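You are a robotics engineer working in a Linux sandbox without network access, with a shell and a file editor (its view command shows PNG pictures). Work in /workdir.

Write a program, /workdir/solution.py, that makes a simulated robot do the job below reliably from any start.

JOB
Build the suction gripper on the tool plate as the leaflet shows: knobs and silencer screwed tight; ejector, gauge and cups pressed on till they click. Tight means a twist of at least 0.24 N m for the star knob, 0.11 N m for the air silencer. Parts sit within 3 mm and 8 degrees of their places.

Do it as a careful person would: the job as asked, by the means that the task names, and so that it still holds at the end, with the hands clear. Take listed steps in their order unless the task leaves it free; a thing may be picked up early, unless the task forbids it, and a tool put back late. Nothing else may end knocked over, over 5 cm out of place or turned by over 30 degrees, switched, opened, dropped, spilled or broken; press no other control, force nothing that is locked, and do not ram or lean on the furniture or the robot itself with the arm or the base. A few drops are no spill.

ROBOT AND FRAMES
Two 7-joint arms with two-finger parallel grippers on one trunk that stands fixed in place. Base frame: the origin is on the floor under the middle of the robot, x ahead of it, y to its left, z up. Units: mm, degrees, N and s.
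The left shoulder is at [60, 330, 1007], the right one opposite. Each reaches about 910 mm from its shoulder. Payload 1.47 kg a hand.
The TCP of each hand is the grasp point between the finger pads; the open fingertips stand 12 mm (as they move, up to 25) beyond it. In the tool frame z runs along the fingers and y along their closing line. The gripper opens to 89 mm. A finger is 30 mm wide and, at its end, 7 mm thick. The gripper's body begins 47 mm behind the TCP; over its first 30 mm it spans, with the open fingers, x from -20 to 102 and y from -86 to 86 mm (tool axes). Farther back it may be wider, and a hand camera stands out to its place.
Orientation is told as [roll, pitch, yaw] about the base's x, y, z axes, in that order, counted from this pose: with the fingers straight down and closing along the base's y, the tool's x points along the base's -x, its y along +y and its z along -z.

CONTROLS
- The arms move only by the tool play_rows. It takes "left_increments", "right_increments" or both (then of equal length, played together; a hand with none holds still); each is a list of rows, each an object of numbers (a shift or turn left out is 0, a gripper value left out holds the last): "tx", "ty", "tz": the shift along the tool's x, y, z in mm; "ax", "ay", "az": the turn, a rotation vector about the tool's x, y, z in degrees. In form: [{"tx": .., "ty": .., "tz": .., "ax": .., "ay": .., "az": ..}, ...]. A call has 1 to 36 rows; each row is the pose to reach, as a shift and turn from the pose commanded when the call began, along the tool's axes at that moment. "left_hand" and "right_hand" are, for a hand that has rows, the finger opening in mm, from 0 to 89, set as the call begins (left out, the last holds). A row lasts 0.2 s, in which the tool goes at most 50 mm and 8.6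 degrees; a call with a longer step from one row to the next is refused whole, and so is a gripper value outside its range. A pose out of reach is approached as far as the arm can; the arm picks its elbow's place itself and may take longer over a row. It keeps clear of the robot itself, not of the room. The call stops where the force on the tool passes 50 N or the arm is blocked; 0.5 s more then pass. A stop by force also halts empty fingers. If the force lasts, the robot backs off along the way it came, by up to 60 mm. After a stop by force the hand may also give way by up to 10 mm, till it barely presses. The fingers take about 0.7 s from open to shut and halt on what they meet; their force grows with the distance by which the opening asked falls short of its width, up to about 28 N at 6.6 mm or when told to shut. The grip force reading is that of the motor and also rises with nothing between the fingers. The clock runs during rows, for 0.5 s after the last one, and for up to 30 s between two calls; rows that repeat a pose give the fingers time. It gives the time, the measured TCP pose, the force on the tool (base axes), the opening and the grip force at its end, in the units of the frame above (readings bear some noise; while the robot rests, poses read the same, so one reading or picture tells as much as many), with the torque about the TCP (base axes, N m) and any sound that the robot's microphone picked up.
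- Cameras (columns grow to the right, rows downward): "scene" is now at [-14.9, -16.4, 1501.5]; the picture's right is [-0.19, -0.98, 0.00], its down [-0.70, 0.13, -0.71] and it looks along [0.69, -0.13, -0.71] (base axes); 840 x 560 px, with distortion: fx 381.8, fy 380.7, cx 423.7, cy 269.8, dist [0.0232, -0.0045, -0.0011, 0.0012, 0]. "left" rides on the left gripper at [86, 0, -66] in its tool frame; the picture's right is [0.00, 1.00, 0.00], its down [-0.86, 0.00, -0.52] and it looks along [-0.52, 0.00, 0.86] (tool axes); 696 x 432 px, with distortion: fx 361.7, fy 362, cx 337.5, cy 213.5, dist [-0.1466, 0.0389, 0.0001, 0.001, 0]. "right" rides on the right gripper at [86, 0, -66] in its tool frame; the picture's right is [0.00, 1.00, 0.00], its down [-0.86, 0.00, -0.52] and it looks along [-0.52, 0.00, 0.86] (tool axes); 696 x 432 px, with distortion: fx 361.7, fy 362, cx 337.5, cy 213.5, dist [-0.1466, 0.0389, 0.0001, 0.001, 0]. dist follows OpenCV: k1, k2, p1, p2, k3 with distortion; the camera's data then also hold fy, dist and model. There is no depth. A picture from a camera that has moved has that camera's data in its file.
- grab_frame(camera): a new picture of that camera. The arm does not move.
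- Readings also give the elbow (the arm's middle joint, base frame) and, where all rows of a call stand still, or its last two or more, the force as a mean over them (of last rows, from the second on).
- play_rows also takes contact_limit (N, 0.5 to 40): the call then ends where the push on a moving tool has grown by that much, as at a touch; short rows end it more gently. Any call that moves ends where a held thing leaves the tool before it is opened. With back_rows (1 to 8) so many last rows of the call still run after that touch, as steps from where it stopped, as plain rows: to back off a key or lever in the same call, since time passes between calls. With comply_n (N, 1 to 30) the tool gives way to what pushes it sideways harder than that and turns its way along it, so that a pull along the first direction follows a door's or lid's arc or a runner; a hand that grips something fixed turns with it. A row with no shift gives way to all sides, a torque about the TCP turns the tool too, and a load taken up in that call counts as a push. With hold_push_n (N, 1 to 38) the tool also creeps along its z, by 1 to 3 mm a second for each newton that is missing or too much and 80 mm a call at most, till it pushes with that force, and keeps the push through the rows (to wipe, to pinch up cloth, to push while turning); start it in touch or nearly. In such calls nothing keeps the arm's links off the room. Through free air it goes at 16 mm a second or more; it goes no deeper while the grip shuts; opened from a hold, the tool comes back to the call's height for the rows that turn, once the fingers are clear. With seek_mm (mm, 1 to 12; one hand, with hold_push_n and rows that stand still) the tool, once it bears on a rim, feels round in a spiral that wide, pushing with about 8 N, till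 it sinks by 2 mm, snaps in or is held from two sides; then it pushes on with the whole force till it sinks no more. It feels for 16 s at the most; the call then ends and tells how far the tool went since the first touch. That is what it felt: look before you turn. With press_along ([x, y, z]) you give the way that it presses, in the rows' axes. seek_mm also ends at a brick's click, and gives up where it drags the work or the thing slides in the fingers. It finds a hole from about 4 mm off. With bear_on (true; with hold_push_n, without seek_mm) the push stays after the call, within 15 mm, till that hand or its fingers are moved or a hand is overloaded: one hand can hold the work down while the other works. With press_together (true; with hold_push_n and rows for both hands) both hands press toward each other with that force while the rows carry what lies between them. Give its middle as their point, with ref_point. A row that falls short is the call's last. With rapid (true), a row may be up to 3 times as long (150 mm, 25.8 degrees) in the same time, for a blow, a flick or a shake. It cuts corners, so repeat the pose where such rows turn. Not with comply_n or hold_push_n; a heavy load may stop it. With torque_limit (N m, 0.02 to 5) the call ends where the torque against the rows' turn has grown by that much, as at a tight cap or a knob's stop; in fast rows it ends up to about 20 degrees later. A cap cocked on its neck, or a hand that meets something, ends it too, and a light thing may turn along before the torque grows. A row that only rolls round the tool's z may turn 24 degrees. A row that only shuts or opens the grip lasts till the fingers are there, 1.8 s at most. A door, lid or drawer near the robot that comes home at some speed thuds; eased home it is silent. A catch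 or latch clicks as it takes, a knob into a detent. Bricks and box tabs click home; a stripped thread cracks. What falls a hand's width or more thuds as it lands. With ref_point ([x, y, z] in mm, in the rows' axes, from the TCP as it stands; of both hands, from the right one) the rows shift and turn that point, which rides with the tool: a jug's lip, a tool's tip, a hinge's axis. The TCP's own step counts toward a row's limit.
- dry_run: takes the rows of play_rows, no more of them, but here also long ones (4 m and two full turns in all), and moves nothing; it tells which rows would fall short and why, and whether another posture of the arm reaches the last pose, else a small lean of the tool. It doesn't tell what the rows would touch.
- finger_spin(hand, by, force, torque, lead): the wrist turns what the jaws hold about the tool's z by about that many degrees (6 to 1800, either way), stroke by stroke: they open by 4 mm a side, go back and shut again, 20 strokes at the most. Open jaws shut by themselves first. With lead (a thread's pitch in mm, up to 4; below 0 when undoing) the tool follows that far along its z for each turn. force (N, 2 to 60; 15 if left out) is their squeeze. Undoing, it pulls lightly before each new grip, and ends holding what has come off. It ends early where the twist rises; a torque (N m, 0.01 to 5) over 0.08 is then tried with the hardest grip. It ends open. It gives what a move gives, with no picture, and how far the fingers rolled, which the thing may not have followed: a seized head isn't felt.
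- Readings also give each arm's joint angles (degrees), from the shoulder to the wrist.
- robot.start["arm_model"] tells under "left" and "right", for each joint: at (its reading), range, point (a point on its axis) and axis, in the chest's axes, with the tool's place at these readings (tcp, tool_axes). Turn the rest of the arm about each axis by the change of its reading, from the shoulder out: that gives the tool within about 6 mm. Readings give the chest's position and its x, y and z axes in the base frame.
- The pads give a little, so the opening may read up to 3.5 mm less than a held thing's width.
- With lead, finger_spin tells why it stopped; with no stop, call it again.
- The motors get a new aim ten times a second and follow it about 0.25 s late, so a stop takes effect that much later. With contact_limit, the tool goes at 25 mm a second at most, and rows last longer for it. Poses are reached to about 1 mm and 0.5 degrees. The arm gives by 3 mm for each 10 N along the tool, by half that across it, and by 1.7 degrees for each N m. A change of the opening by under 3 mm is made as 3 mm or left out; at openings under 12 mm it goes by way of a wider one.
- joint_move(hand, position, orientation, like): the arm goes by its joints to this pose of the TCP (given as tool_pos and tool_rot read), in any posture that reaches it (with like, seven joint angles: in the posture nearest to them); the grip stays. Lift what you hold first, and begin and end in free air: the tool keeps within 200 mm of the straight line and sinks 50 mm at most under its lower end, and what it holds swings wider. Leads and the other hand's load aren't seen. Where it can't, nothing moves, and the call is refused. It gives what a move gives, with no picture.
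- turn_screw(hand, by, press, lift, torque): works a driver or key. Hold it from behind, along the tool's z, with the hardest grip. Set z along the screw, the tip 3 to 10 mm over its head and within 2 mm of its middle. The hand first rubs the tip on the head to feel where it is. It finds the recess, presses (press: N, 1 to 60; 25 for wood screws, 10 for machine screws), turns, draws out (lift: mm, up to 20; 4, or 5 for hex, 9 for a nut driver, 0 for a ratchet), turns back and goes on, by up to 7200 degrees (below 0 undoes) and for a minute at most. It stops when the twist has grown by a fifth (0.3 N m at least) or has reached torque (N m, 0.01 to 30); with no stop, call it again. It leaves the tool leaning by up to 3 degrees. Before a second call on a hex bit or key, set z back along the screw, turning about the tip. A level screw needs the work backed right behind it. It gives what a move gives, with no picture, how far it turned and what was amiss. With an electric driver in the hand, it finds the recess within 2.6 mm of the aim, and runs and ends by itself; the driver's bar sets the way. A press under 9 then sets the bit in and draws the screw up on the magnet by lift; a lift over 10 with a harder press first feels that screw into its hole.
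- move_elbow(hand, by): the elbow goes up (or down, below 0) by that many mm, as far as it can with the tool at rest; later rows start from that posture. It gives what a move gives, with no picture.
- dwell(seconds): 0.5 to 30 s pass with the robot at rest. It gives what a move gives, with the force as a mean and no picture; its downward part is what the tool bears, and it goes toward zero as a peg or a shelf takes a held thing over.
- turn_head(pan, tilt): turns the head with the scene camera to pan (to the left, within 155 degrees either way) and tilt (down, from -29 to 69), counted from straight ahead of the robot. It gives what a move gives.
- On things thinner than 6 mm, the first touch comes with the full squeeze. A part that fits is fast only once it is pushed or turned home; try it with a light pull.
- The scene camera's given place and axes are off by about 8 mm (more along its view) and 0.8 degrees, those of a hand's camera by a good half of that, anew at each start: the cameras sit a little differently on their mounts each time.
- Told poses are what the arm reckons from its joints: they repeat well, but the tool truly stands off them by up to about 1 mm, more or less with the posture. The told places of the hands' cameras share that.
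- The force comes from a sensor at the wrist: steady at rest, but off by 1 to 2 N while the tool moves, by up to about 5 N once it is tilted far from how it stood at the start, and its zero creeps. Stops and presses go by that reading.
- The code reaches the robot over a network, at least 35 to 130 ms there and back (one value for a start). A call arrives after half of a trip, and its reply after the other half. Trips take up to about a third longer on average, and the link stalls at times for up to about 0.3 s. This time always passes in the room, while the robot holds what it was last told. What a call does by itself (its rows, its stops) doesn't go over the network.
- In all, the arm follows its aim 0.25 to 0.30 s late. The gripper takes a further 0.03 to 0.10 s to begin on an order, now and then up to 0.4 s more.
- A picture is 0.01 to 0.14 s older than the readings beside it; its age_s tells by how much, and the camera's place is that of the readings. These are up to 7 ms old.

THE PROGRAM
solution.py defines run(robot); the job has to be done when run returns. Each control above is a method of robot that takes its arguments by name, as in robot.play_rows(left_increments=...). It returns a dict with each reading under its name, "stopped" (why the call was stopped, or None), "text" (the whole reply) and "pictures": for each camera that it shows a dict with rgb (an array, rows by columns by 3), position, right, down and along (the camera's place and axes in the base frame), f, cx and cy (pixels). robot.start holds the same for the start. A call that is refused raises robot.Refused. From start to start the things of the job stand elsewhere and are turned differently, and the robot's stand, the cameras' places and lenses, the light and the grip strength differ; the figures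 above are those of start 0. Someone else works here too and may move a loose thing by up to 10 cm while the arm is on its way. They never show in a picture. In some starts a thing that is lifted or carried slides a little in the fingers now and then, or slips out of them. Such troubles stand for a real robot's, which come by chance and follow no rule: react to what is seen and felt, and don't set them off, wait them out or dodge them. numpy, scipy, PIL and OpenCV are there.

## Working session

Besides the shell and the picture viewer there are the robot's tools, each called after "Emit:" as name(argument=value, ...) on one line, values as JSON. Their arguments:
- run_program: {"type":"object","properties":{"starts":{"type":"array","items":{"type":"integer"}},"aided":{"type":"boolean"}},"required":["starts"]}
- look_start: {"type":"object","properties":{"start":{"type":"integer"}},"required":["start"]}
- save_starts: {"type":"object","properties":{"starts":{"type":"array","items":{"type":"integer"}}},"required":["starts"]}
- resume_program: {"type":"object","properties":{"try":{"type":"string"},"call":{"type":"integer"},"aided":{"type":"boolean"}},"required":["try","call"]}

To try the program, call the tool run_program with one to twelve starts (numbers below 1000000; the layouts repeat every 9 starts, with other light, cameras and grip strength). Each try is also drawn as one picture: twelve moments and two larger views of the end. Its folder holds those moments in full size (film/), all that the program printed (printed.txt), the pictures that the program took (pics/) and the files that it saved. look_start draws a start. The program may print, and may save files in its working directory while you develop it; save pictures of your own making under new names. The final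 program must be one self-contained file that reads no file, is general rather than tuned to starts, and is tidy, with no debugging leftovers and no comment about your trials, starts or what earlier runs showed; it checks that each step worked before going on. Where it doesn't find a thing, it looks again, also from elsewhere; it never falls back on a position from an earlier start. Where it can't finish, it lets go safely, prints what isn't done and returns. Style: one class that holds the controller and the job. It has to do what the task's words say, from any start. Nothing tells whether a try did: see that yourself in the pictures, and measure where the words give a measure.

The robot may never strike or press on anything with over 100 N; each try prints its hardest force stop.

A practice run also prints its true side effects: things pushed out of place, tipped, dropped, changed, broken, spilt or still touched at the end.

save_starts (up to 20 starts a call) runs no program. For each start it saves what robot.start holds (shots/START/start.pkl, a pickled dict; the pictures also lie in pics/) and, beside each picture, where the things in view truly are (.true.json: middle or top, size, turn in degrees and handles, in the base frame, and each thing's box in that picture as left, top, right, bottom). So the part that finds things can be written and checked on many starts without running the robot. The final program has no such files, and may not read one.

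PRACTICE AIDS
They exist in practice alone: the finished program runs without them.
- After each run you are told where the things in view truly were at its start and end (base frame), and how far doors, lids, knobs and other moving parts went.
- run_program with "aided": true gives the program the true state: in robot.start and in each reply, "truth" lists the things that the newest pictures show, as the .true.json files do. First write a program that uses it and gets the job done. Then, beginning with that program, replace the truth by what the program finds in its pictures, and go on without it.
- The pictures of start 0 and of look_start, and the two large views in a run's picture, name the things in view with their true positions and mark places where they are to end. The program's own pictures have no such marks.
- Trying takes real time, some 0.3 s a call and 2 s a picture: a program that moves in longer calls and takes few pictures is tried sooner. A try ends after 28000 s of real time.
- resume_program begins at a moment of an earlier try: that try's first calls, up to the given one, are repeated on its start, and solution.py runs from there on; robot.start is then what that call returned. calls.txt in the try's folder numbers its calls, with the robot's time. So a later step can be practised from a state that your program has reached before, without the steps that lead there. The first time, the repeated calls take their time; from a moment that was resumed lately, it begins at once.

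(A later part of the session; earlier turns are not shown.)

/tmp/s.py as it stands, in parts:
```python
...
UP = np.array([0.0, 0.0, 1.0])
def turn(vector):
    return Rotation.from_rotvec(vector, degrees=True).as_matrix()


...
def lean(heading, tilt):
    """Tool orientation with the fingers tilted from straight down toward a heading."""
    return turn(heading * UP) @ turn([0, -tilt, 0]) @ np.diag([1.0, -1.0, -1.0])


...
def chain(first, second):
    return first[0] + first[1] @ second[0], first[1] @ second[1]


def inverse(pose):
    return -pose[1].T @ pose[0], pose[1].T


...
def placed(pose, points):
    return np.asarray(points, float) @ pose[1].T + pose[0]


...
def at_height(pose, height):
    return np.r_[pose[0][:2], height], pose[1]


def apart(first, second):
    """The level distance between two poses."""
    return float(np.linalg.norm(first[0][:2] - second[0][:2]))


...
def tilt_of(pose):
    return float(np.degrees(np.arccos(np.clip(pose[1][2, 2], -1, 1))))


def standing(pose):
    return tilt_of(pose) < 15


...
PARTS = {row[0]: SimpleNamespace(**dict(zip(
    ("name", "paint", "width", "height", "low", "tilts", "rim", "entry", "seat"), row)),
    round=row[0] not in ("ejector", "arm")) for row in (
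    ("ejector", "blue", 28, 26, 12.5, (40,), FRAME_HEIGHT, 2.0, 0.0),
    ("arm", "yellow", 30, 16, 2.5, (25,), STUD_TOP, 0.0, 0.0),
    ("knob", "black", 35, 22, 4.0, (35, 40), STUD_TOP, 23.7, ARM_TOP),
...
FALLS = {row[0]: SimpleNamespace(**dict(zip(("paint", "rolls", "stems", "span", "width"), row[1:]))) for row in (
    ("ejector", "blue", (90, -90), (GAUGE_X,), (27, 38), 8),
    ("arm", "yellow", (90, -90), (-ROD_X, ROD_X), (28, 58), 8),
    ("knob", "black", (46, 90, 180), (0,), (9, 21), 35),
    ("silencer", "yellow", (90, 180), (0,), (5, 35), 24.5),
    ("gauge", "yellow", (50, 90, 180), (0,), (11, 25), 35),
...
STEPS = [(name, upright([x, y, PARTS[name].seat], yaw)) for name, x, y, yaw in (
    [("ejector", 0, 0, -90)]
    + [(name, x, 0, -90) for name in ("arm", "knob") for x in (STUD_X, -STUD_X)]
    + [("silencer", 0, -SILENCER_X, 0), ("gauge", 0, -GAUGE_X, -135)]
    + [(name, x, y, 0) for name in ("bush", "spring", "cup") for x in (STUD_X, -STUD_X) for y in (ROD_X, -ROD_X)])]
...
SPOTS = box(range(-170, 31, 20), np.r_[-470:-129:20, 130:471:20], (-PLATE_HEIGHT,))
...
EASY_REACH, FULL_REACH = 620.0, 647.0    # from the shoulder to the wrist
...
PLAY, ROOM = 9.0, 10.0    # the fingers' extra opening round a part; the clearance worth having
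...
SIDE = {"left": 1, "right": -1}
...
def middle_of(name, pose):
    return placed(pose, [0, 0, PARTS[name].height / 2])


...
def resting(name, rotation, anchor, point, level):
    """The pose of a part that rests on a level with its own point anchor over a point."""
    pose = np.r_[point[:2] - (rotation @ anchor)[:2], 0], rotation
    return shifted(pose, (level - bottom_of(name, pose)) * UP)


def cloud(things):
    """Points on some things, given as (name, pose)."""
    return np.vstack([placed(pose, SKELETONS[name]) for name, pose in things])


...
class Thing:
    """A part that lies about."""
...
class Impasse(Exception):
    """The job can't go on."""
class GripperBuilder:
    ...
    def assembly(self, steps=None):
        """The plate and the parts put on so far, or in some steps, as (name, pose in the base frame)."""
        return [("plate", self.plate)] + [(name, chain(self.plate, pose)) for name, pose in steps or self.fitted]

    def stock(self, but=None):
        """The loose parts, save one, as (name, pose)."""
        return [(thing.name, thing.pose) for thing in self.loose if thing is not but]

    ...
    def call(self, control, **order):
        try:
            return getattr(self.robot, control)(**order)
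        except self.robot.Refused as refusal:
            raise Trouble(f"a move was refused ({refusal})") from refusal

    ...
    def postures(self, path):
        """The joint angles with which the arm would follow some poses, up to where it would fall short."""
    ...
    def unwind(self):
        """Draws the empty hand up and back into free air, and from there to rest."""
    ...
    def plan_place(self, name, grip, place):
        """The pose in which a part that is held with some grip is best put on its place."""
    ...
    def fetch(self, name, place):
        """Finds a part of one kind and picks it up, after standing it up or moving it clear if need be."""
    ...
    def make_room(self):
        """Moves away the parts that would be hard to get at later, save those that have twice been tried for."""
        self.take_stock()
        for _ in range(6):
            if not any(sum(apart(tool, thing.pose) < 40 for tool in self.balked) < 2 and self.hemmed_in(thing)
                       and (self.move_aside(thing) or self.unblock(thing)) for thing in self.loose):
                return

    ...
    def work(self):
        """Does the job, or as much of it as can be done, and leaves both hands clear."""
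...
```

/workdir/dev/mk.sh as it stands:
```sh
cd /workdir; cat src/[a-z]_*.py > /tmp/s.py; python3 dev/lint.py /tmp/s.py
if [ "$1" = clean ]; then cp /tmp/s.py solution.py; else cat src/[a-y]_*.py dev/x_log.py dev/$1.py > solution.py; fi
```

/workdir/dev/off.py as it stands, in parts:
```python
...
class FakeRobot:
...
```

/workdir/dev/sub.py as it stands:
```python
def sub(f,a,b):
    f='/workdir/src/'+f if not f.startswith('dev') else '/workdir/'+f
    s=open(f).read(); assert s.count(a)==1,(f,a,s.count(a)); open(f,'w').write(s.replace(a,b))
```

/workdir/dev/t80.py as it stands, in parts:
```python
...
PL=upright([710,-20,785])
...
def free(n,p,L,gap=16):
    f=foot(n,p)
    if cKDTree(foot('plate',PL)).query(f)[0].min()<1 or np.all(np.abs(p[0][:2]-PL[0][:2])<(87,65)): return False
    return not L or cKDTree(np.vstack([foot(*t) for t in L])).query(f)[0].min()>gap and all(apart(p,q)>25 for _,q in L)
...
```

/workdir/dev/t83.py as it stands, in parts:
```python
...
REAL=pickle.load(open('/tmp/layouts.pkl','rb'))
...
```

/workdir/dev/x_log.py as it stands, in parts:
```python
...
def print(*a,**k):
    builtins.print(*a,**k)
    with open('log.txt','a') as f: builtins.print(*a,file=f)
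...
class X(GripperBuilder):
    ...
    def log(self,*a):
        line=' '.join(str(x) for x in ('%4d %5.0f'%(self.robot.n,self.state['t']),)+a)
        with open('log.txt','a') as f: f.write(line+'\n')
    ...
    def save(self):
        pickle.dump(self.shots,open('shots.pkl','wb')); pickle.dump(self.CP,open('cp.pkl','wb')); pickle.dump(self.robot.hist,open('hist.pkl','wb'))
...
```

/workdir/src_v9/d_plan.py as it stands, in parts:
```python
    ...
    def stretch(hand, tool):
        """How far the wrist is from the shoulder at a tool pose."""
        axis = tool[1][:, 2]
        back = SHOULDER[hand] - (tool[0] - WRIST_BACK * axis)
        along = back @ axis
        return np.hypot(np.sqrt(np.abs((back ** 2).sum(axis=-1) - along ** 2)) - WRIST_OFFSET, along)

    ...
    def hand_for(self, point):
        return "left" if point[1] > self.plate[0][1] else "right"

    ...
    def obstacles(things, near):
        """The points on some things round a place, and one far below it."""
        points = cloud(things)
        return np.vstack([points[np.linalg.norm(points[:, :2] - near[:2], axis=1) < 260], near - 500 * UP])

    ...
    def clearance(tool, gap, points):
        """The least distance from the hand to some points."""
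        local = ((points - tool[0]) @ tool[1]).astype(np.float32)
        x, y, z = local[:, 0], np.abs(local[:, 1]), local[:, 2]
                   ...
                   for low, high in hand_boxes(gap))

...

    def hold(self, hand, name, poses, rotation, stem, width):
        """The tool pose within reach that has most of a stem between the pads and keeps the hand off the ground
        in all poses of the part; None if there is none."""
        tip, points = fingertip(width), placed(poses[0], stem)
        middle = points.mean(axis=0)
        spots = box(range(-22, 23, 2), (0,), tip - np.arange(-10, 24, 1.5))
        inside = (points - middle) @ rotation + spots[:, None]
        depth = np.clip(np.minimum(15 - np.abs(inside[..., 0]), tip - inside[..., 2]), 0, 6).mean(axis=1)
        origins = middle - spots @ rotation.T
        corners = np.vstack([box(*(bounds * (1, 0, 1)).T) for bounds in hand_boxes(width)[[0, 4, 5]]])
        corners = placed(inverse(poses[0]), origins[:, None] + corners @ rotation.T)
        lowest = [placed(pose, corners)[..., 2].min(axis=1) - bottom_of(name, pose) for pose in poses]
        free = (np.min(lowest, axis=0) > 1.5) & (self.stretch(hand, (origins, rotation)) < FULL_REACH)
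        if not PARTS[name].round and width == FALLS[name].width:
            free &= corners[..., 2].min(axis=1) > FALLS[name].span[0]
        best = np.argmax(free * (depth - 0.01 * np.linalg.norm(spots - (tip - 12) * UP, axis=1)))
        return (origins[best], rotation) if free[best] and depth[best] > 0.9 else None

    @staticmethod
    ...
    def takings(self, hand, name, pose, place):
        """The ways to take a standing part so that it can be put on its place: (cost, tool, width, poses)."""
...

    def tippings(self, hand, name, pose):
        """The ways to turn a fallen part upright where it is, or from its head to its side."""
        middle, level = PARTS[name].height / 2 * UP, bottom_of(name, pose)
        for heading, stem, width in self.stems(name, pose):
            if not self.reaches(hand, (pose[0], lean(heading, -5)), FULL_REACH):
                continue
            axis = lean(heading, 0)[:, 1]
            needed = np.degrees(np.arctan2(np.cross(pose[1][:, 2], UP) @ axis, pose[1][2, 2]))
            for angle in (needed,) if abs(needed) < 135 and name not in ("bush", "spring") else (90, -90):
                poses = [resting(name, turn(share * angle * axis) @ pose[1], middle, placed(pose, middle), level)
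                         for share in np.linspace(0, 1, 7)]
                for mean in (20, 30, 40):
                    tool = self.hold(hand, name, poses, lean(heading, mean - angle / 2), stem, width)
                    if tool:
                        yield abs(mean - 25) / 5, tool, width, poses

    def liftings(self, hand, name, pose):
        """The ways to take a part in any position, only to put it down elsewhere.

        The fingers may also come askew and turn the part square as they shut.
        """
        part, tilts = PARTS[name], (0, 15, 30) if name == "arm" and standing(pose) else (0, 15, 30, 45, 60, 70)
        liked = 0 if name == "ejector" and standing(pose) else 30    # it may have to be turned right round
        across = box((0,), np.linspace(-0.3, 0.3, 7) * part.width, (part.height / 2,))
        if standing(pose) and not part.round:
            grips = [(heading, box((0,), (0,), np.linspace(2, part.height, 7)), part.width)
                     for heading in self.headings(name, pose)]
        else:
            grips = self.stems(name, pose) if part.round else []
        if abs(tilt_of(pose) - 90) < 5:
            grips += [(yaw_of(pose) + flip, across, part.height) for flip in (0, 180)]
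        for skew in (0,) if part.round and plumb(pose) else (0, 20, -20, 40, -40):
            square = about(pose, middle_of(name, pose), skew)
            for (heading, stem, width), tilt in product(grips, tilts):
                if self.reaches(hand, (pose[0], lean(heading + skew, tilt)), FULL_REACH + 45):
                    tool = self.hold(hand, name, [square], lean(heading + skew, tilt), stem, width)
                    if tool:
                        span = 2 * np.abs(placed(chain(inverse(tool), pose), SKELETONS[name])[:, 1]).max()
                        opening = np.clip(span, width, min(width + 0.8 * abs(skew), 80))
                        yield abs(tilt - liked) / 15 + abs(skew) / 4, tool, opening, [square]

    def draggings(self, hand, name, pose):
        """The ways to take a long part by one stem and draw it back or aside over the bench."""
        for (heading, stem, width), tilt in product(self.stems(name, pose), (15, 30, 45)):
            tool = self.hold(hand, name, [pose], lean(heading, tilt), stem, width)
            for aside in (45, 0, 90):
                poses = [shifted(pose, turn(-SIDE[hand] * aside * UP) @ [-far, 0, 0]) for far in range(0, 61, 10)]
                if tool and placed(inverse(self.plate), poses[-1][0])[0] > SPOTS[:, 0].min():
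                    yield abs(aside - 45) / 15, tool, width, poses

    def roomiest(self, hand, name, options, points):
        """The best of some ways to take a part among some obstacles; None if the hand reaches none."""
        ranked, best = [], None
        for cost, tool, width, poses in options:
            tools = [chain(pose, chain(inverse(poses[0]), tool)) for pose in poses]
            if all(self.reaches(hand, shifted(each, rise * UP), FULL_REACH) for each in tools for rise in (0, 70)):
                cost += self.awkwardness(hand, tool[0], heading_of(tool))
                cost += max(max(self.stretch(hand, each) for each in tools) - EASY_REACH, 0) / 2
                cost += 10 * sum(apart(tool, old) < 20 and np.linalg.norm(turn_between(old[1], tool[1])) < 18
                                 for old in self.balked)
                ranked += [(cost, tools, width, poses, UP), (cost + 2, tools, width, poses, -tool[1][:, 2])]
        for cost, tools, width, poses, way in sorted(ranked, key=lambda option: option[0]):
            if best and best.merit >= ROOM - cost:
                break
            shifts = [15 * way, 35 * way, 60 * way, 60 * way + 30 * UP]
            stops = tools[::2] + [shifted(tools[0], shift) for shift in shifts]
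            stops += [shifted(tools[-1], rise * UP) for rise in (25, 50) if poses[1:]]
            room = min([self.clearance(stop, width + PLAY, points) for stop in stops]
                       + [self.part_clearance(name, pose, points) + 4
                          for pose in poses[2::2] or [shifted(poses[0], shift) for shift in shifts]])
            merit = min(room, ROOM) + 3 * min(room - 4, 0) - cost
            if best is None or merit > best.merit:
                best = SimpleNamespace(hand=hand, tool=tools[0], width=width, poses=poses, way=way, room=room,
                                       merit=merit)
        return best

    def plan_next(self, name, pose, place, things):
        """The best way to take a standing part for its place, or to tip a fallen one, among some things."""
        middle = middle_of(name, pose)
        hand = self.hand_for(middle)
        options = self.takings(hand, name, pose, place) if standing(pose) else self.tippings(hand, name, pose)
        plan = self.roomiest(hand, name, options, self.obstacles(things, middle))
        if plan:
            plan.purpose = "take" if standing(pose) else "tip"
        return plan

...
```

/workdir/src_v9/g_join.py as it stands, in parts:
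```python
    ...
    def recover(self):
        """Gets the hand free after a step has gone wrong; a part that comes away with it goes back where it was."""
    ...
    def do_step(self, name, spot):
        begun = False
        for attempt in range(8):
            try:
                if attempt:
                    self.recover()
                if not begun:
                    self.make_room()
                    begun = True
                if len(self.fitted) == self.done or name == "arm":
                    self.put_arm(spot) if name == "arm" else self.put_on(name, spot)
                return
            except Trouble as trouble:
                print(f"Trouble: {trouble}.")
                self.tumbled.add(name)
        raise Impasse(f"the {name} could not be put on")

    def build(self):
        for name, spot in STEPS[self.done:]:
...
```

```bash
cd /workdir/dev && cat > e5.py <<'E'
from sub import sub
f='d_plan.py'
sub(f,'''    def hold(self, hand, name, poses, rotation, stem, width):
        """The tool pose within reach that has most of a stem between the pads and keeps the hand off the ground
        in all poses of the part; None if there is none."""
''','''    def holds(self, hand, name, poses, rotation, stem, width, others):
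        """Tool poses within reach that have a stem between the pads and keep the hand off the ground in all poses
        of the part, as (cost, tool): the deepest one, and the deepest that has no other points at the fingertips."""
''')
sub(f,'''        free = (np.min(lowest, axis=0) > 1.5) & (self.stretch(hand, (origins, rotation)) < FULL_REACH)
''','''        free = (depth > 0.9) & (np.min(lowest, axis=0) > 1.5) & (self.stretch(hand, (origins, rotation)) < FULL_REACH)
''')
sub(f,'''        best = np.argmax(free * (depth - 0.01 * np.linalg.norm(spots - (tip - 12) * UP, axis=1)))
        return (origins[best], rotation) if free[best] and depth[best] > 0.9 else None
''','''        others = (others - middle) @ rotation
        others = others[(np.abs(np.abs(others[:, 1]) - width / 2 - 6) < 8) & (np.abs(others).max(axis=1) < 45)]
        crowded = ((np.abs(others[:, 0] + spots[:, :1]) < 18) & (others[:, 2] + spots[:, 2:] < tip + 3)).any(axis=1)
        merit = depth - 0.01 * np.linalg.norm(spots - (tip - 12) * UP, axis=1)
        deepest, clear = np.argmax(free * merit), np.argmax((free & ~crowded) * merit)
        if free[deepest]:
            yield 0, (origins[deepest], rotation)
            if crowded[deepest] and free[clear] and not crowded[clear]:
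                yield 8 - depth[clear], (origins[clear], rotation)
''')
sub(f,'def tippings(self, hand, name, pose):','def tippings(self, hand, name, pose, others):')
sub(f,'''                    tool = self.hold(hand, name, poses, lean(heading, mean - angle / 2), stem, width)
                    if tool:
                        yield abs(mean - 25) / 5, tool, width, poses
''','''                    rotation = lean(heading, mean - angle / 2)
                    for cost, tool in self.holds(hand, name, poses, rotation, stem, width, others):
                        yield cost + abs(mean - 25) / 5, tool, width, poses
''')
sub(f,'def liftings(self, hand, name, pose):','def liftings(self, hand, name, pose, others):')
sub(f,'''                    tool = self.hold(hand, name, [square], lean(heading + skew, tilt), stem, width)
                    if tool:
''','''                    for cost, tool in self.holds(hand, name, [square], lean(heading + skew, tilt), stem, width, others):
''')
sub(f,'yield abs(tilt - liked) / 15 + abs(skew) / 4, tool, opening, [square]','yield cost + abs(tilt - liked) / 15 + abs(skew) / 4, tool, opening, [square]')
sub(f,'def draggings(self, hand, name, pose):','def draggings(self, hand, name, pose, others):')
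sub(f,'''            tool = self.hold(hand, name, [pose], lean(heading, tilt), stem, width)
            for aside in (45, 0, 90):
''','''            holds = self.holds(hand, name, [pose], lean(heading, tilt), stem, width, others)
            for (cost, tool), aside in product(holds, (45, 0, 90)):
''')
sub(f,'''                if tool and placed(inverse(self.plate), poses[-1][0])[0] > SPOTS[:, 0].min():
                    yield abs(aside - 45) / 15, tool, width, poses
''','''                if placed(inverse(self.plate), poses[-1][0])[0] > SPOTS[:, 0].min():
                    yield cost + abs(aside - 45) / 15, tool, width, poses
''')
sub(f,'''            room = min([self.clearance(stop, width + PLAY, points) for stop in stops]
''','''            room = min([self.clearance(stop, width + PLAY, points) for stop in stops]
                       + [1.5 * self.clearance(tools[0], width - 3, points)]    # the pads might catch a neighbour too
''')
sub(f,'''        hand = self.hand_for(middle)
        options = self.takings(hand, name, pose, place) if standing(pose) else self.tippings(hand, name, pose)
        plan = self.roomiest(hand, name, options, self.obstacles(things, middle))
''','''        hand, points = self.hand_for(middle), self.obstacles(things, middle)
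        options = self.takings(hand, name, pose, place) if standing(pose) else self.tippings(hand, name, pose, points)
        plan = self.roomiest(hand, name, options, points)
''')
sub(f,'''        hand = self.hand_for(middle)
        return self.roomiest(hand, thing.name, ways(hand, thing.name, thing.pose), self.obstacles(things, middle))
''','''        hand, points = self.hand_for(middle), self.obstacles(things, middle)
        return self.roomiest(hand, thing.name, ways(hand, thing.name, thing.pose, points), points)
''')
f='g_join.py'
sub(f,'''        begun = False
        for attempt in range(8):
            try:
                if attempt:
                    self.recover()
''','''        begun, wound_up = False, False
        for attempt in range(8):
            try:
                if attempt:
                    self.recover()
                if wound_up:
                    self.unwind()
''')
sub(f,'''                self.tumbled.add(name)
        raise Impasse(f"the {name} could not be put on")
''','''                self.tumbled.add(name)
                wound_up = isinstance(trouble, OutOfReach) and not wound_up
        raise Impasse(f"the {name} could not be put on")
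''')
E
PYTHONPATH=. python3 e5.py && cd .. && sh dev/mk.sh full && cat dev/off.py
```

```text
unused globals ['PIN_TOP', '_', 'lobe', 'skeleton']
import sys,pickle,json,glob,time,copy; sys.path.insert(0,'/workdir/dev')
from mont import mont
exec(''.join(open(f).read() for f in sorted(glob.glob('/workdir/src/[a-y]_*.py'))))
np.set_printoptions(precision=2,suppress=True,linewidth=170)
def shots(run): return pickle.load(open('/workdir/runs/'+run+'/shots.pkl','rb'))
class FakeRobot:
    Refused=RuntimeError
    start={h+k:v for h in('left','right') for k,v in(('_tool_pos',[0,0,0]),('_tool_rot',[0,0,0]))}
    start['arm_model']=pickle.load(open('/workdir/shots/0/start.pkl','rb'))['arm_model']
def at(s):
    j=GripperBuilder(FakeRobot()); j.mount=s['mount']; j.plates=s['plates']; j.hand=s['cam']; j.load=copy.deepcopy(s['load'])
    j.loose=[Thing(*t) if isinstance(t,tuple) else Thing(t.name,t.pose) for t in s['loose']]; j.fitted=list(s['fitted']); j.aim={s['cam']:s['tool']}; j.tumbled=set(s.get('tumbled',()))
    j.state={s['cam']+'_finger_gap':s['gap']}
    rgb=cv2.imdecode(s['jpg'],1)[:,:,::-1]
    v=j.make_view(s['cam'],dict(s,rgb=rgb),s['tool'],s['gap']); v.rgb=rgb
    return j,v
def canvas(v,sc=2): return cv2.resize((255*np.clip(v.image/1.7,0,1)**0.7).astype(np.uint8),None,fx=sc,fy=sc,interpolation=cv2.INTER_CUBIC)
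def dots(im,px,sc,col,r=0):
    for a in px:
        x,y=((a+.5)*sc-.5).round().astype(int)
        if 0<=x<im.shape[1] and 0<=y<im.shape[0]: cv2.circle(im,(int(x),int(y)),r,col,-1)
def proj(j,v,P): return j.pixels(v,j.flatten(j.camera(v),np.atleast_2d(P)))
def draw(j,v,items,sc=2,im=None):
    im=canvas(v,sc) if im is None else im
    for model,pose in items:
        for sp,a,n,p in j.outline(v,model,pose): dots(im,a,sc,(255,0,255),1 if sc>2 else 0)
    return im
GB=GripperBuilder(FakeRobot())
```

```bash
cd /workdir/dev && cat > t96.py <<'E'
from t83 import *
class T(M):
    def handle(s,thing,plan,replan):
        if s.done==s.k and not s.moved and plan.purpose=='take':
            rng=s.rng; n=thing.name
            others=[t for t in s.loose if t is not thing]
            for _ in range(400):
                o=others[rng.integers(len(others))]
                if apart(o.pose,thing.pose)>250: continue
                roll=0 if rng.random()<0.3 else FALLS[n].rolls[rng.integers(len(FALLS[n].rolls))]
                R=turn(rng.uniform(0,360)*UP)@turn([roll,0,0]); d=turn(rng.uniform(0,360)*UP)@[1,0,0]
                tree=cKDTree(cloud([(o.name,o.pose)]))
                for r in np.arange(70,10,-1.0):
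                    p=resting(n,R,PARTS[n].height/2*UP,middle_of(o.name,o.pose)+r*d,740)
                    if tree.query(cloud([(n,p)]))[0].min()<1.8: break
                if free(n,p,[(t.name,t.pose) for t in others if t is not o],4) and 480<p[0][0]<900: break
            thing.pose=p; s.moved=True; s.ev=['%d DROP %s(%.0f,%.0f) t%.0f by %s'%(s.done,n,*middle_of(n,p)[:2],tilt_of(p),o.name)]; return False
        if plan.purpose!='take':
            pts=s.obstacles(s.assembly()+s.stock(thing),plan.tool[0]); c=s.clearance(plan.tool,plan.width-3,pts)
            if c<-0.5: s.ev.append('%d %s %s PINCH %.1f'%(s.done,plan.purpose,thing.name,c)); s.balked.append(plan.tool); return False
        return super().handle(thing,plan,replan)
def one(seed):
    rng=np.random.default_rng(seed); L=[(n,at_height(p,740)) for n,p in REAL[seed%len(REAL)]]; t0=time.time()
    s=T(FakeRobot()); s.plates={'left':PL,'right':PL}; s.loose=[Thing(*t) for t in L]; s.ev=[]; s.rooms=[]; res='ok'; s.rng=rng; s.k=rng.integers(3,18); s.moved=False
    try:
        for name,spot in STEPS:
            s.make_room(); place=chain(PL,STEPS[2][1] if name=='arm' else spot)
            s.fetch(name,place); s.plan_place(name,s.grip,place)
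            s.fitted.append((name,spot)); s.done+=1
    except (Impasse,Trouble) as e: res='FAIL step %d %s'%(s.done,e)
    line='%d %s min %.1f %.0fs | %s'%(seed,res,min(s.rooms or [9]),time.time()-t0,'; '.join(s.ev))
    open(sys.argv[3],'a').write(line+'\n')
if __name__=='__main__':
    with Pool(2) as P: P.map(one,range(int(sys.argv[1]),int(sys.argv[2])),1)
E
rm -f /tmp/pair.txt; export OMP_NUM_THREADS=1; time timeout 400 python3 t96.py 0 60 /tmp/pair.txt; awk '{print $2}' /tmp/pair.txt | sort | uniq -c; cut -c1-260 /tmp/pair.txt | head -70
```

```text
      1 FAIL
     56 ok
1 ok min 3.3 11s | 10 DROP bush(647,-293) t90 by spring; 10 shift bush(641,-288,y52) hd-18 room 3.3 ->(532,-390); 10 tip room 25.8
0 ok min 4.0 14s | 15 DROP cup(787,-245) t0 by cup
2 ok min 9.9 6s | 15 DROP cup(770,-264) t0 by cup
3 ok min 10.2 6s | 15 DROP cup(695,-258) t0 by cup
5 ok min 4.5 8s | 13 DROP spring(706,-139) t90 by cup; 14 shift cup(711,-163,y0) hd90 room 6.7 ->(540,-190); 14 shift spring(707,-152,y-174) hd96 room 13.2 ->(529,-336); 14 tip room 11.2
4 ok min 3.1 19s | 13 DROP spring(619,-342) t90 by spring; 14 tip room 8.8
6 ok min 2.5 14s | 9 DROP bush(720,-204) t90 by spring; 10 shift bush(714,-210,y135) hd-135 room 2.5 ->(628,-370); 10 tip room 7.7
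7 ok min 7.0 9s | 17 DROP cup(711,-157) t87 by cup; 18 shift cup(731,-154,y-81) hd79 room 12.2 ->(540,-210); 18 tip room 14.0
8 ok min 1.8 14s | 13 DROP spring(545,-469) t90 by cup; 13 take spring(643,-146,y0) hd70 room 1.8; 14 shift cup(540,-450,y-30) hd-60 room 6.9 ->(540,-350); 14 tip room 31.7
9 ok min 4.0 17s | 9 DROP bush(534,-246) t0 by spring; 10 shift bush(534,-246,y-143) hd70 room 4.3 ->(540,-370)
11 ok min 4.9 4s | 5 DROP silencer(706,420) t0 by gauge
10 ok min 6.9 12s | 14 DROP spring(818,-193) t0 by cup; 14 shift cup(800,-218,y0) hd40 room 10.0 ->(540,-210)
12 ok min 6.6 4s | 12 DROP spring(743,-219) t90 by cup; 13 shift cup(735,-236,y0) hd60 room 6.6 ->(540,-230); 13 shift spring(731,-214,y68) hd-22 room 25.3 ->(527,-350); 14 tip room 17.7
14 ok min 4.5 6s | 5 DROP silencer(779,378) t0 by gauge
13 FAIL step 18 no cup was found that could be picked up min 5.6 21s | 16 DROP cup(735,-133) t62 by cup; 17 shift cup(698,-153,y0) hd60 room 5.6 ->(540,-190)
15 ok min 2.9 13s | 16 DROP cup(705,-360) t62 by cup; 17 take cup(743,-342,y0) hd30 room 2.9; 18 shift cup(700,-343,y16) hd-74 room 149.7 ->(522,-370); 18 tip room 166.0
16 ok min -1.4 9s | 11 DROP spring(758,-204) t90 by cup; 12 shift cup(704,-205,y0) hd-20 room 9.4 ->(540,-310); 12 shift spring(751,-193,y34) hd-56 room -1.4 ->(527,-450); 13 tip room 16.3
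17 ok min 4.2 13s | 14 DROP spring(563,-175) t0 by cup; 14 shift spring(563,-175,y-159) hd-40 room 4.2 ->(540,-310)
18 ok min 4.0 14s | 16 DROP cup(782,-258) t180 by cup; 18 shift cup(782,-258,y30) hd10 room 47.0 ->(540,-250); 18 tip room 24.3; 18 tip room 24.3
19 ok min 6.9 12s | 11 DROP spring(758,-238) t90 by cup; 14 shift cup(735,-247,y0) hd10 room 7.5 ->(540,-250); 14 shift spring(745,-240,y99) hd9 room 7.0 ->(527,-390); 14 tip room 45.5
21 ok min 4.6 4s | 7 DROP bush(500,-296) t90 by bush; 10 tip room 8.5
20 ok min 2.2 10s | 16 DROP cup(744,-185) t180 by cup; 17 shift cup(780,-208,y0) hd0 room 2.2 ->(540,-210); 17 shift cup(744,-185,y-172) hd40 room 11.9 ->(540,-350); 18 tip room 146.0; 18 tip room 146.0
23 ok min 2.8 5s | 3 DROP knob(748,361) t0 by gauge; 4 take knob(748,361,y78) hd-89 room 2.8
22 ok min 3.1 16s | 14 DROP spring(724,-382) t0 by cup; 14 shift spring(724,-382,y32) hd50 room 4.6 ->(540,-390)
24 ok min 4.3 14s | 8 DROP bush(684,-204) t90 by spring; 9 shift bush(688,-211,y-153) hd7 room 4.5 ->(628,-370); 9 tip room 7.7
25 ok min 3.0 8s | 10 DROP bush(683,-353) t0 by cup; 10 shift cup(698,-370,y0) hd-10 room 3.0 ->(540,-430)
26 ok min 1.8 14s | 15 DROP cup(707,-296) t0 by cup
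27 ok min 4.0 15s | 3 DROP knob(538,275) t46 by knob; 3 shift knob(531,305,y23) hd-93 room 7.6 ->(540,390); 4 shift knob(542,283,y-25) hd65 room 94.1 ->(548,250); 4 tip room 91.0
29 ok min 9.8 4s | 17 DROP cup(776,-165) t62 by cup; 18 shift cup(778,-182,y-173) hd77 room 11.9 ->(525,-199); 18 tip room 14.1
30 ok min 4.2 2s | 4 DROP knob(739,322) t180 by silencer; 4 shift knob(739,322,y144) hd28 room 4.2 ->(540,330); 4 tip room 73.9; 4 tip room 69.2
28 ok min 3.2 11s | 12 DROP spring(603,-280) t90 by spring; 14 tip room 7.0
32 ok min 3.7 6s | 16 DROP cup(743,-408) t87 by cup; 18 tip room 379.0
31 ok min 1.6 18s | 11 DROP spring(584,-350) t0 by spring; 13 take spring(600,-353,y0) hd-10 room 1.6
33 ok min 3.5 14s | 16 DROP cup(664,-280) t180 by cup; 18 tip room 70.6; 18 tip room 70.6
34 ok min 6.3 6s | 3 DROP knob(613,361) t180 by knob; 4 tip room 65.8; 4 tip room 63.0
37 ok min 5.1 9s | 5 DROP silencer(771,433) t0 by gauge
36 ok min 0.9 15s | 8 DROP bush(722,-238) t90 by cup; 9 shift cup(740,-250,y0) hd0 room 0.9 ->(540,-370); 9 shift bush(727,-231,y-38) hd52 room 13.1 ->(664,-443); 10 tip room 9.2
41 ok min 3.0 7s | 12 DROP spring(723,-185) t90 by cup; 13 shift cup(711,-163,y0) hd70 room 3.0 ->(540,-190); 13 shift spring(713,-175,y45) hd45 room 15.2 ->(551,-323); 14 tip room 20.8
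40 ok min 3.0 14s | 11 DROP spring(717,-146) t90 by cup; 12 shift cup(698,-153,y0) hd80 room 3.0 ->(540,-270); 12 shift spring(722,-134,y-21) hd69 room 8.9 ->(553,-450); 14 tip room 51.0
42 ok min 2.9 11s | 4 DROP knob(692,406) t180 by gauge; 4 tip room 2.9; 4 shift knob(682,410,y72) hd-18 room 6.5 ->(529,410); 4 tip room 35.5
43 ok min 2.5 8s | 10 DROP bush(585,-221) t0 by spring; 10 take bush(585,-221,y7) hd-60 room 2.5
44 ok min 1.8 15s | 13 DROP spring(719,-258) t0 by cup; 13 take spring(643,-146,y0) hd70 room 1.8; 14 shift spring(719,-258,y146) hd-20 room 2.9 ->(540,-310)
45 ok min 3.9 18s | 16 DROP cup(656,-160) t87 by cup; 17 shift cup(674,-152,y-68) hd22 room 3.9 ->(557,-200); 17 tip room 17.3
47 ok min 2.2 4s | 4 DROP knob(640,427) t180 by gauge; 4 tip room 2.2; 4 tip room 3.7
46 ok min 3.9 11s | 10 DROP bush(569,-298) t0 by spring; 10 shift bush(569,-298,y98) hd50 room 3.9 ->(540,-390)
48 ok min 4.7 3s | 4 DROP knob(769,306) t180 by silencer; 4 shift knob(769,306,y-170) hd-80 room 4.7 ->(540,310); 4 tip room 73.9; 4 tip room 69.2
50 ok min 3.7 6s | 14 DROP spring(733,-166) t90 by cup; 14 shift cup(711,-163,y0) hd50 room 3.7 ->(540,-190); 14 shift spring(736,-179,y-163) hd37 room 11.7 ->(529,-337); 14 tip room 20.8
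49 ok min 3.1 16s | 3 DROP knob(730,285) t90 by silencer; 4 shift knob(738,277,y-135) hd45 room 3.7 ->(540,279); 4 tip room 66.4
51 ok min 3.5 13s | 8 DROP bush(552,-147) t90 by spring; 9 shift bush(544,-147,y92) hd92 room 3.5 ->(533,-366); 9 tip room 24.9
52 ok min 7.0 8s | 17 DROP cup(748,-203) t87 by cup; 18 shift cup(750,-223,y-173) hd7 room 12.1 ->(540,-230); 18 tip room 14.0
53 ok min 4.1 14s | 14 DROP spring(712,-262) t90 by cup; 14 shift cup(689,-252,y0) hd0 room 4.1 ->(540,-310); 14 shift spring(700,-269,y119) hd29 room 19.8 ->(660,-303); 14 tip room 11.2
54 ok min 3.5 18s | 7 DROP bush(642,-274) t90 by spring; 10 shift cup(588,-255,y0) hd10 room 17.4 ->(540,-350); 10 shift bush(638,-267,y29) hd29 room 3.5 ->(546,-155); 10 tip room 11.7
56 ok min 3.6 6s | 8 DROP bush(519,-323) t0 by spring; 10 shift bush(519,-323,y-7) hd80 room 3.6 ->(540,-410)
55 ok min 2.2 15s | 17 DROP cup(722,-118) t180 by cup; 18 shift cup(722,-118,y79) hd80 room 2.2 ->(540,-190); 18 tip room 11.8; 18 tip room 11.8
57 ok min 6.3 3s | 3 DROP knob(739,358) t90 by silencer; 4 shift knob(730,352,y123) hd-37 room 6.3 ->(534,340); 4 tip room 124.1
59 ok min 4.5 7s | 14 DROP spring(723,-135) t0 by cup; 14 shift cup(711,-163,y0) hd80 room 11.5 ->(540,-190)
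58 ok min 3.1 18s | 10 DROP bush(793,-177) t90 by cup; 10 shift cup(787,-199,y0) hd60 room 5.1 ->(540,-270); 10 shift bush(785,-176,y88) hd68 room 9.4 ->(544,-443); 10 tip room 16.4multiprocessing.pool.RemoteTraceback: 
"""
Traceback (most recent call last):
  File "/workdir/dev/t96.py", line 28, in one
    s.fetch(name,place); s.plan_place(name,s.grip,place)
    ~~~~~~~^^^^^^^^^^^^
  File "<string>", line 1418, in fetch
  File "/workdir/dev/t96.py", line 17, in handle
    thing.pose=p; s.moved=True; s.ev=['%d DROP %s(%.0f,%.0f) t%.0f by %s'%(s.done,n,*middle_of(n,p)[:2],tilt_of(p),o.name)]; return False
               ^
UnboundLocalError: cannot access local variable 'p' where it is not associated with a value
"""

The above exception was the direct cause of the following exception:

Traceback (most recent call last):
  File "/workdir/dev/t96.py", line 34, in <module>
    with Pool(2) as P: P.map(one,range(int(sys.argv[1]),int(sys.argv[2])),1)
                       ~~~~~^^^^^^^^^^^^^^^^^^^^^^^^^^^^^^^^^^^^^^^^^^^^^^^^
UnboundLocalError: cannot access local variable 'p' where it is not associated with a value

real	5m14.456s
user	10m12.715s
sys	0m0.178s
```

```bash
cd /workdir && cat > dev/live.py <<'E'
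def run(robot):
    early=robot.start['t']<600
    j=X(robot,('057_start163',217) if early else ('057_start166',667)); X.prepare=lambda s:None
    j.state={k:v for k,v in robot.start.items()}; j.aim={h:j.tool(h) for h in SIDE}
    if not early: j.loose=[]; j.tumbled={'bush'}; j.clue=np.array([610.,-215,740]); j.hand='right'
    step=X.do_step
    def do_step(s,*a):
        if s.done>=12: raise Impasse('stop')
        return step(s,*a)
    X.do_step=do_step
    def screw(s,*a): raise Impasse('stop at screw')
    X.screw_home=screw
    def feasible(s,path):
        rows=s.rows(s.hand,path[::-1][::1+len(path)//37][::-1]); t=s.call("dry_run",**{s.hand+"_increments":rows})["text"]
        if 'fall short' in t: s.log('DRY',len(rows),t[:400].replace('\n',' '),np.round(s.state[s.hand+'_joint angles']),'pred',[q.round().astype(int).tolist() for q in list(s.postures(path))[::4]])
        return 'fall short' not in t
    X.feasible=feasible
    try:
        j.work(); j.log('END real %.0f'%(time.time()-j.t0))
    except Exception: print(traceback.format_exc())
    finally: j.save()
E
sh dev/mk.sh live
```

```text
unused globals ['PIN_TOP', '_', 'lobe', 'skeleton']
```

Emit:
resume_program(try="056_start163", call=273)

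```text
start 163: the program ran to its end; ended at 520 s after 63 calls; force stops 0; side effects: none; picture: runs/058_start163/film.png
truly, at the start (base frame, mm): cup arm middle [674.0, 128.0, 778.0], turned -29.0 degrees; guide bush middle [638.0, -148.0, 748.0], turned 60.0 degrees; coil spring middle [638.0, -204.0, 753.0], turned 57.0 degrees; guide bush middle [525.0, -155.0, 748.0], turned 55.0 degrees; coil spring middle [629.0, -289.0, 753.0], turned 124.0 degrees; cup arm middle [791.0, 247.0, 778.0], turned -3.0 degrees; guide bush middle [555.0, -217.0, 748.0], turned 66.0 degrees; coil spring middle [582.0, -286.0, 753.0], turned 59.0 degrees; guide bush middle [672.0, -406.0, 748.0], turned 111.0 degrees; coil spring middle [649.0, -334.0, 753.0], turned 53.0 degrees; star knob middle [578.0, 243.0, 751.0], turned 89.0 degrees; suction cup middle [717.0, -162.0, 760.0], turned 63.0 degrees; suction cup middle [735.0, -250.0, 760.0], turned 101.0 degrees; star knob middle [568.0, 319.0, 751.0], turned 109.0 degrees; suction cup middle [800.0, -220.0, 760.0], turned 90.0 degrees; suction cup middle [734.0, -356.0, 760.0], turned 100.0 degrees
truly, at the end (base frame, mm): cup arm middle [780.0, -20.0, 823.0], turned -90.0 degrees; guide bush middle [638.0, -148.0, 748.0], turned 60.0 degrees; coil spring middle [638.0, -204.0, 753.0], turned 57.0 degrees; guide bush middle [525.0, -155.0, 748.0], turned 55.0 degrees; coil spring middle [629.0, -289.0, 753.0], turned 124.0 degrees; cup arm middle [640.0, -20.0, 823.0], turned -90.0 degrees; guide bush middle [555.0, -217.0, 748.0], turned 66.0 degrees; coil spring middle [582.0, -286.0, 753.0], turned 59.0 degrees; guide bush middle [672.0, -406.0, 748.0], turned 111.0 degrees; coil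 spring middle [649.0, -334.0, 753.0], turned 53.0 degrees; star knob middle [780.0, -20.0, 819.0], turned 116.0 degrees; suction cup middle [717.0, -162.0, 760.0], turned 63.0 degrees; suction cup middle [735.0, -250.0, 760.0], turned 101.0 degrees; star knob middle [568.0, 319.0, 751.0], turned 109.0 degrees; suction cup middle [800.0, -220.0, 760.0], turned 90.0 degrees; suction cup middle [734.0, -356.0, 760.0], turned 100.0 degrees
Trouble: no route was found.
Stopped: stop at screw. Not put on: 2 x knob, 1 x silencer, 1 x gauge, 4 x bush, 4 x spring, 4 x cup
```

Emit:
resume_program(try="056_start166", call=696)

```text
start 166: the program ran to its end; ended at 1553 s after 189 calls; force stops 0; side effects: none; picture: runs/059_start166/film.png
truly, at the start (base frame, mm): cup arm middle [732.0, 144.0, 778.0], turned -4.0 degrees; guide bush middle [625.0, -95.0, 748.0], turned 120.0 degrees; coil spring middle [621.0, -211.0, 753.0], turned 121.0 degrees; guide bush middle [593.0, -146.0, 748.0], turned 100.0 degrees; coil spring middle [555.0, -143.0, 753.0], turned 67.0 degrees; cup arm middle [828.0, 246.0, 778.0], turned 5.0 degrees; guide bush middle [512.0, -328.0, 748.0], turned 95.0 degrees; coil spring middle [648.0, -319.0, 753.0], turned 74.0 degrees; guide bush middle [597.0, -286.0, 748.0], turned 106.0 degrees; coil spring middle [599.0, -353.0, 753.0], turned 64.0 degrees; star knob middle [594.0, 269.0, 751.0], turned 121.0 degrees; suction cup middle [698.0, -154.0, 760.0], turned 94.0 degrees; suction cup middle [697.0, -255.0, 760.0], turned 80.0 degrees; star knob middle [521.0, 332.0, 751.0], turned 87.0 degrees; suction cup middle [786.0, -200.0, 760.0], turned 91.0 degrees; suction cup middle [740.0, -359.0, 760.0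], turned 77.0 degrees
truly, at the end (base frame, mm): cup arm middle [780.0, -20.0, 823.0], turned -90.0 degrees; guide bush middle [780.0, -117.0, 814.0], turned 100.0 degrees; coil spring middle [627.0, -216.0, 753.0], turned 130.0 degrees; guide bush middle [640.0, -117.0, 814.0], turned 177.0 degrees; coil spring middle [555.0, -143.0, 753.0], turned 67.0 degrees; cup arm middle [640.0, -20.0, 823.0], turned -90.0 degrees; guide bush middle [781.0, 77.0, 814.0], turned 125.0 degrees; coil spring middle [781.0, 77.0, 835.0], turned 104.0 degrees; guide bush middle [640.0, 77.0, 814.0], turned 166.0 degrees; coil spring middle [599.0, -353.0, 753.0], turned 64.0 degrees; star knob middle [780.0, -20.0, 812.0], turned 104.0 degrees; suction cup middle [538.0, -230.0, 760.0], turned 74.0 degrees; suction cup middle [697.0, -255.0, 760.0], turned 80.0 degrees; star knob middle [640.0, -20.0, 812.0], turned 46.0 degrees; suction cup middle [786.0, -200.0, 760.0], turned 91.0 degrees; suction cup middle [740.0, -359.0, 760.0], turned 77.0 degrees
Stopped: stop. Not put on: 3 x spring, 4 x cup
```

```bash
cd /workdir && cut -c1-520 runs/058_start163/log.txt; echo; cut -c1-220 runs/059_start166/log.txt
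```

```text
 217   419 == cp 3 real 0 cpu 1
 217   419 STEP 3 knob [70.  0. 16.]
 218   419    route: tried 25 dry 1 strain 3.5 2.2s [ 138  -30 -101  122  -62   29   42] -> [ 116  -28 -115  133 -112   10   84] 
 220   428   pick knob (577.4 242.7 740.4 y-104 t0) left hd -14 tilt 40 room 12.1  #0
 221   428    route: tried 25 dry 1 strain 3.6 1.5s [ 112  -31 -111  134 -112   13   82] -> [ 102  -75  -95  139 -120   51   62] 
 232   451    load #2 [-0.3  0.1  0. ] bias -0.9 sup 1.00/114 gap 34.4 
 233   451 DRY 21 left hand would fall short: row 18, 19, 20, 21 (row 18: joint 1 at its end (1 is at the shoulder); short by 19.0 mm and 1.0 degrees; another posture of the arm reaches the last pose) [ 104.  -81. -104.  137. -131.   51.   65.] pred [[103, -79, -101, 137, -127, 51, 63], [121, -82, -99, 127, -127, 61, 73], [136, -78, -90, 113, -117, 72, 76], [154, -79, -93, 95, -118, 77, 79]]
 234   451 DRY 26 left hand would fall short: row 23, 24, 25, 26 (row 23: joint 1 at its end (1 is at the shoulder); short by 22.0 mm and 2.0 degrees; another posture of the arm reaches the last pose) [ 104.  -81. -104.  137. -131.   51.   65.] pred [[103, -79, -101, 137, -127, 51, 63], [114, -73, -95, 125, -91, 65, 47], [128, -73, -97, 114, -90, 68, 54], [140, -69, -96, 104, -92, 70, 63], [155, -69, -100, 90, -98, 71, 72], [173, -73, -105, 71, -105, 72, 78]]
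 235   451 DRY 35 left hand would fall short: row 31, 32, 33, 34, 35 (row 31: joint 1 at its end (1 is at the shoulder); short by 9.0 mm and 1.0 degrees; another posture of the arm reaches the last pose) [ 104.  -81. -104.  137. -131.   51.   65.] pred [[103, -79, -101, 137, -127, 51, 63], [114, -79, -98, 140, -134, 79, 96], [131, -80, -96, 132, -127, 105, 121], [125, -88, -87, 123, -109, 99, 107], [131, -91, -85, 113, -103, 97, 99], [144, -87, -83, 102, -106, 96, 95], [156, -85, -86, 90, -113, 92, 90], [170, -84, 
 236   451 DRY 34 left hand would fall short: row 31, 32, 33, 34 (row 31: joint 1 at its end (1 is at the shoulder); short by 18.0 mm and 4.0 degrees; another posture of the arm reaches the last pose) [ 104.  -81. -104.  137. -131.   51.   65.] pred [[103, -79, -101, 137, -127, 51, 63], [100, -78, -108, 132, -109, 25, 23], [102, -77, -107, 128, -75, 28, -22], [115, -62, -103, 121, -67, 49, -13], [129, -59, -108, 114, -71, 48, 7], [141, -54, -110, 106, -75, 47, 32], [157, -54, -117, 93, -81, 50, 55]]
 237   451 DRY 29 left hand would fall short: row 26, 27, 28, 29 (row 26: joint 1 at its end (1 is at the shoulder); short by 22.0 mm and 2.0 degrees; another posture of the arm reaches the last pose) [ 104.  -81. -104.  137. -131.   51.   65.] pred [[103, -79, -101, 137, -127, 51, 63], [106, -78, -99, 136, -121, 56, 65], [118, -74, -94, 120, -86, 72, 49], [131, -74, -97, 112, -93, 69, 61], [144, -70, -94, 100, -94, 74, 68], [159, -71, -100, 86, -101, 73, 75]]
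 237   451    route: tried 5 dry 5 strain inf 0.6s [ 104  -81 -104  137 -131   51   65] -> None L
Trouble: no route was found.
 238   454    set down (577.4 242.6 740.4 y-104 t0)
 239   454    route: tried 25 dry 1 strain 3.1 1.5s [ 104  -80 -102  138 -129   51   64] -> [ 103  -79 -101  138 -127   51   64] L
 242   462      felt after 22.2 of 32.0 F [ 0.3 -0.4  1.2]
 243   463      felt after 0.6 of 10.0 F [ 0.6 -0.4  0.7]
 249   472    SWING left [ 98 -69 -69 135 -93  63  56] [ -3 -14   1 137   3  26  -5] [ 572.7  243.7 1000.4] [ 560.4  350.1 1009.6] None by do_step
 252   475   notice #3 2.5s +knob[578 242] missing {}
 253   475    route: tried 2 dry 1 strain 0.6 0.0s [  4  -9   6 150   6   7  -4] -> [-26  12  38 147  16 -18 -21] 
 255   482   pick knob (577.8 241.7 740.4 y51 t0) left hd -13 tilt 40 room 13.0  #4
 266   495    load #6 [-0. -0.  0.] bias -1.0 sup 0.98/115 gap 34.4 
 269   500    load #7 [ 0.   0.1 -0. ] bias -1.0 sup 0.92/113 gap 34.4 
 269   500    measure #7 [ 0.3 -0.4  0. ] -0.0  hd 13
 275   509      lower [-0.6  0.6  7.8] F [-0.2  0.2  0.3] gap 34.4
Stopped: stop at screw. Not put on: 2 x knob, 1 x silencer, 1 x gauge, 4 x bush, 4 x spring, 4 x cup
 276   510      felt after 0.2 of 15.0 F [ 0.1 -0.7 -0.7]
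 279   513    route: tried 4 dry 1 strain 0.8 0.3s [ 62  74 -66  58  43  44  33] -> [ 13 -15 -16 137  -6  26   1] 
 280   520 END real 77

 667  1292 == cp 10 real 0 cpu 1
 667  1292 STEP 10 bush [-70. -97.  21.]
 670  1294   notice #0 0.3s +cup[ 537 -230] +cup[ 696 -256] +cup[ 739 -360] +bush[ 608 -214]t90 +spring[ 555 -143] +spring[ 598 -354] +spring[ 647 -320] missing {'spring': 1, 'cup': 1}
 673  1298   notice #1 0.5s +cup[ 786 -201] +spring[ 622 -212]t90 missing {}
 676  1302   notice #2 0.2s +spring[ 627 -217] -spring[ 622 -212]t90 missing {}
 676  1302   SHIFT bush (605.3 -221.2 749.7 y156 t90) right hd -24 tilt 0 room 4.3  #2
 686  1315    grasp True gap 16.0
 686  1315    set down (541.7 -457.1 749.7 y-150 t90)
 690  1323      felt after 22.2 of 32.0 F [-0.3 -0.2  0.8]
 691  1324      felt after 0.9 of 10.0 F [-0.3  0.   1. ]
 697  1332   notice #4 0.2s +bush[ 537 -451]t90 missing {}
 698  1332    route: tried 6 dry 1 strain 1.8 0.2s [ 16 -16 -36 152 -39  10  31] -> [ 91  79 -76 148 -18   4 115] 
 700  1338   SHIFT bush (542.1 -457.6 749.7 y-150 t90) right hd 30 tilt 30 room 53.0  #5
 701  1338    route: tried 3 dry 1 strain 1.4 0.1s [ 90  78 -77 147 -26   4 121] -> [   0   10  -19  135   63   28 -103] 
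 710  1355    grasp True gap 16.0
 710  1355    set down (533.7 -457.1 749.7 y150 t90)
 714  1362      felt after 22.3 of 32.0 F [-0.3  0.1  0.6]
 715  1363      felt after 1.1 of 10.0 F [-0.1  0.1  0.7]
 718  1365    route: tried 7 dry 1 strain 0.4 0.2s [ -5  19   6 124 121 -19 -96] -> [-34 -17  24 155  25   8 -17] 
 721  1374   notice #7 0.2s +bush[ 537 -452]t90 missing {}
 722  1374    route: tried 2 dry 1 strain 1.8 0.1s [-32 -16  21 156  21   8 -14] -> [ -45   32    1  116   70   84 -149] 
 724  1380   TIP bush (541.6 -445.2 749.7 y150 t90) right hd 60 tilt 75 room 24.1  #8
 733  1391      felt after 38.7 of 45.0 F [-0.6 -0.3  2.1]
 737  1396    grasp False gap 27.9
 738  1398   PICK FAILED None 27.9
 742  1401   TIP bush (542.4 -445.5 749.7 y150 t90) right hd 60 tilt 75 room 24.1  #10
 751  1412      felt after 38.9 of 45.0 F [0.  0.  0.5]
 755  1417    grasp False gap 27.9
 756  1418   PICK FAILED None 27.9
 760  1422   TIP bush (535.9 -459.6 749.7 y149 t90) right hd 59 tilt 75 room 24.3  #12
 769  1432      felt after 38.5 of 45.0 F [-1.  -0.1  1.9]
 773  1438    grasp False gap 27.9
 774  1438   PICK FAILED None 27.9
 778  1442   TIP bush (538.7 -460.7 749.7 y149 t90) right hd 59 tilt 75 room 24.5  #14
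 785  1451      felt after 38.9 of 45.0 F [-0.2 -0.1  0.3]
 787  1453    grasp True gap 17.2
 789  1459      felt after 2.0 of 20.0 F [-0.4  0.4  0.7]
 790  1460      felt after 1.4 of 10.0 F [-0.2  0.3  0.6]
 796  1468   notice #16 0.2s +bush[ 542 -455] missing {}
 799  1471   pick bush (542.0 -455.5 740.2 y0 t0) right hd -10 tilt 40 room 56.6  #17
 800  1471    route: tried 16 dry 1 strain 2.2 0.6s [ 14  10 -40 150 -41 -23  31] -> [ 14  17 -40 150 -38 -29  30] 
 810  1484    load #19 [0.2 0.2 0. ] bias 0.0 sup 0.79/71 gap 18.9 
 813  1489    load #20 [0.2 0.1 0. ] bias 0.0 sup 0.85/71 gap 18.9 
 813  1489    measure #20 [ 0.3 -0.1  0. ] -0.0  hd 20
 819  1497      lower [ 0.7  0.2 52. ] F [-0.2  0.  -0.1] gap 18.9
 821  1500      lower [ 1.9 -0.7 53.5] F [-0.2  0.2  0.1] gap 18.9
 823  1503      lower [ 1.2  0.8 52.9] F [-0.4 -0.1  0.4] gap 18.9
 825  1509      lower [0. 0. 0.] F [ 1.3 -2.1  4.1] gap 18.9
 827  1512 == cp 11 real 178 cpu 9
 827  1512 STEP 11 spring [70. 97. 37.]
 830  1515   pick spring (647.4 -319.3 740.2 y0 t0) right hd 0 tilt 40 room 13.7  #21
 841  1527    load #23 [0.  0.1 0. ] bias 0.0 sup 0.81/32 gap 16.4 
 844  1533    load #24 [0.  0.1 0. ] bias 0.0 sup 1.00/32 gap 16.4 
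 844  1533    measure #24 [-0.3  0.6  0. ] -0.3  hd 30
 850  1543      lower [ 0.3 -0.2 -0.1] F [-0.3  0.   3. ] gap 16.4
Stopped: stop. Not put on: 3 x spring, 4 x cup
 856  1553 END real 212
```

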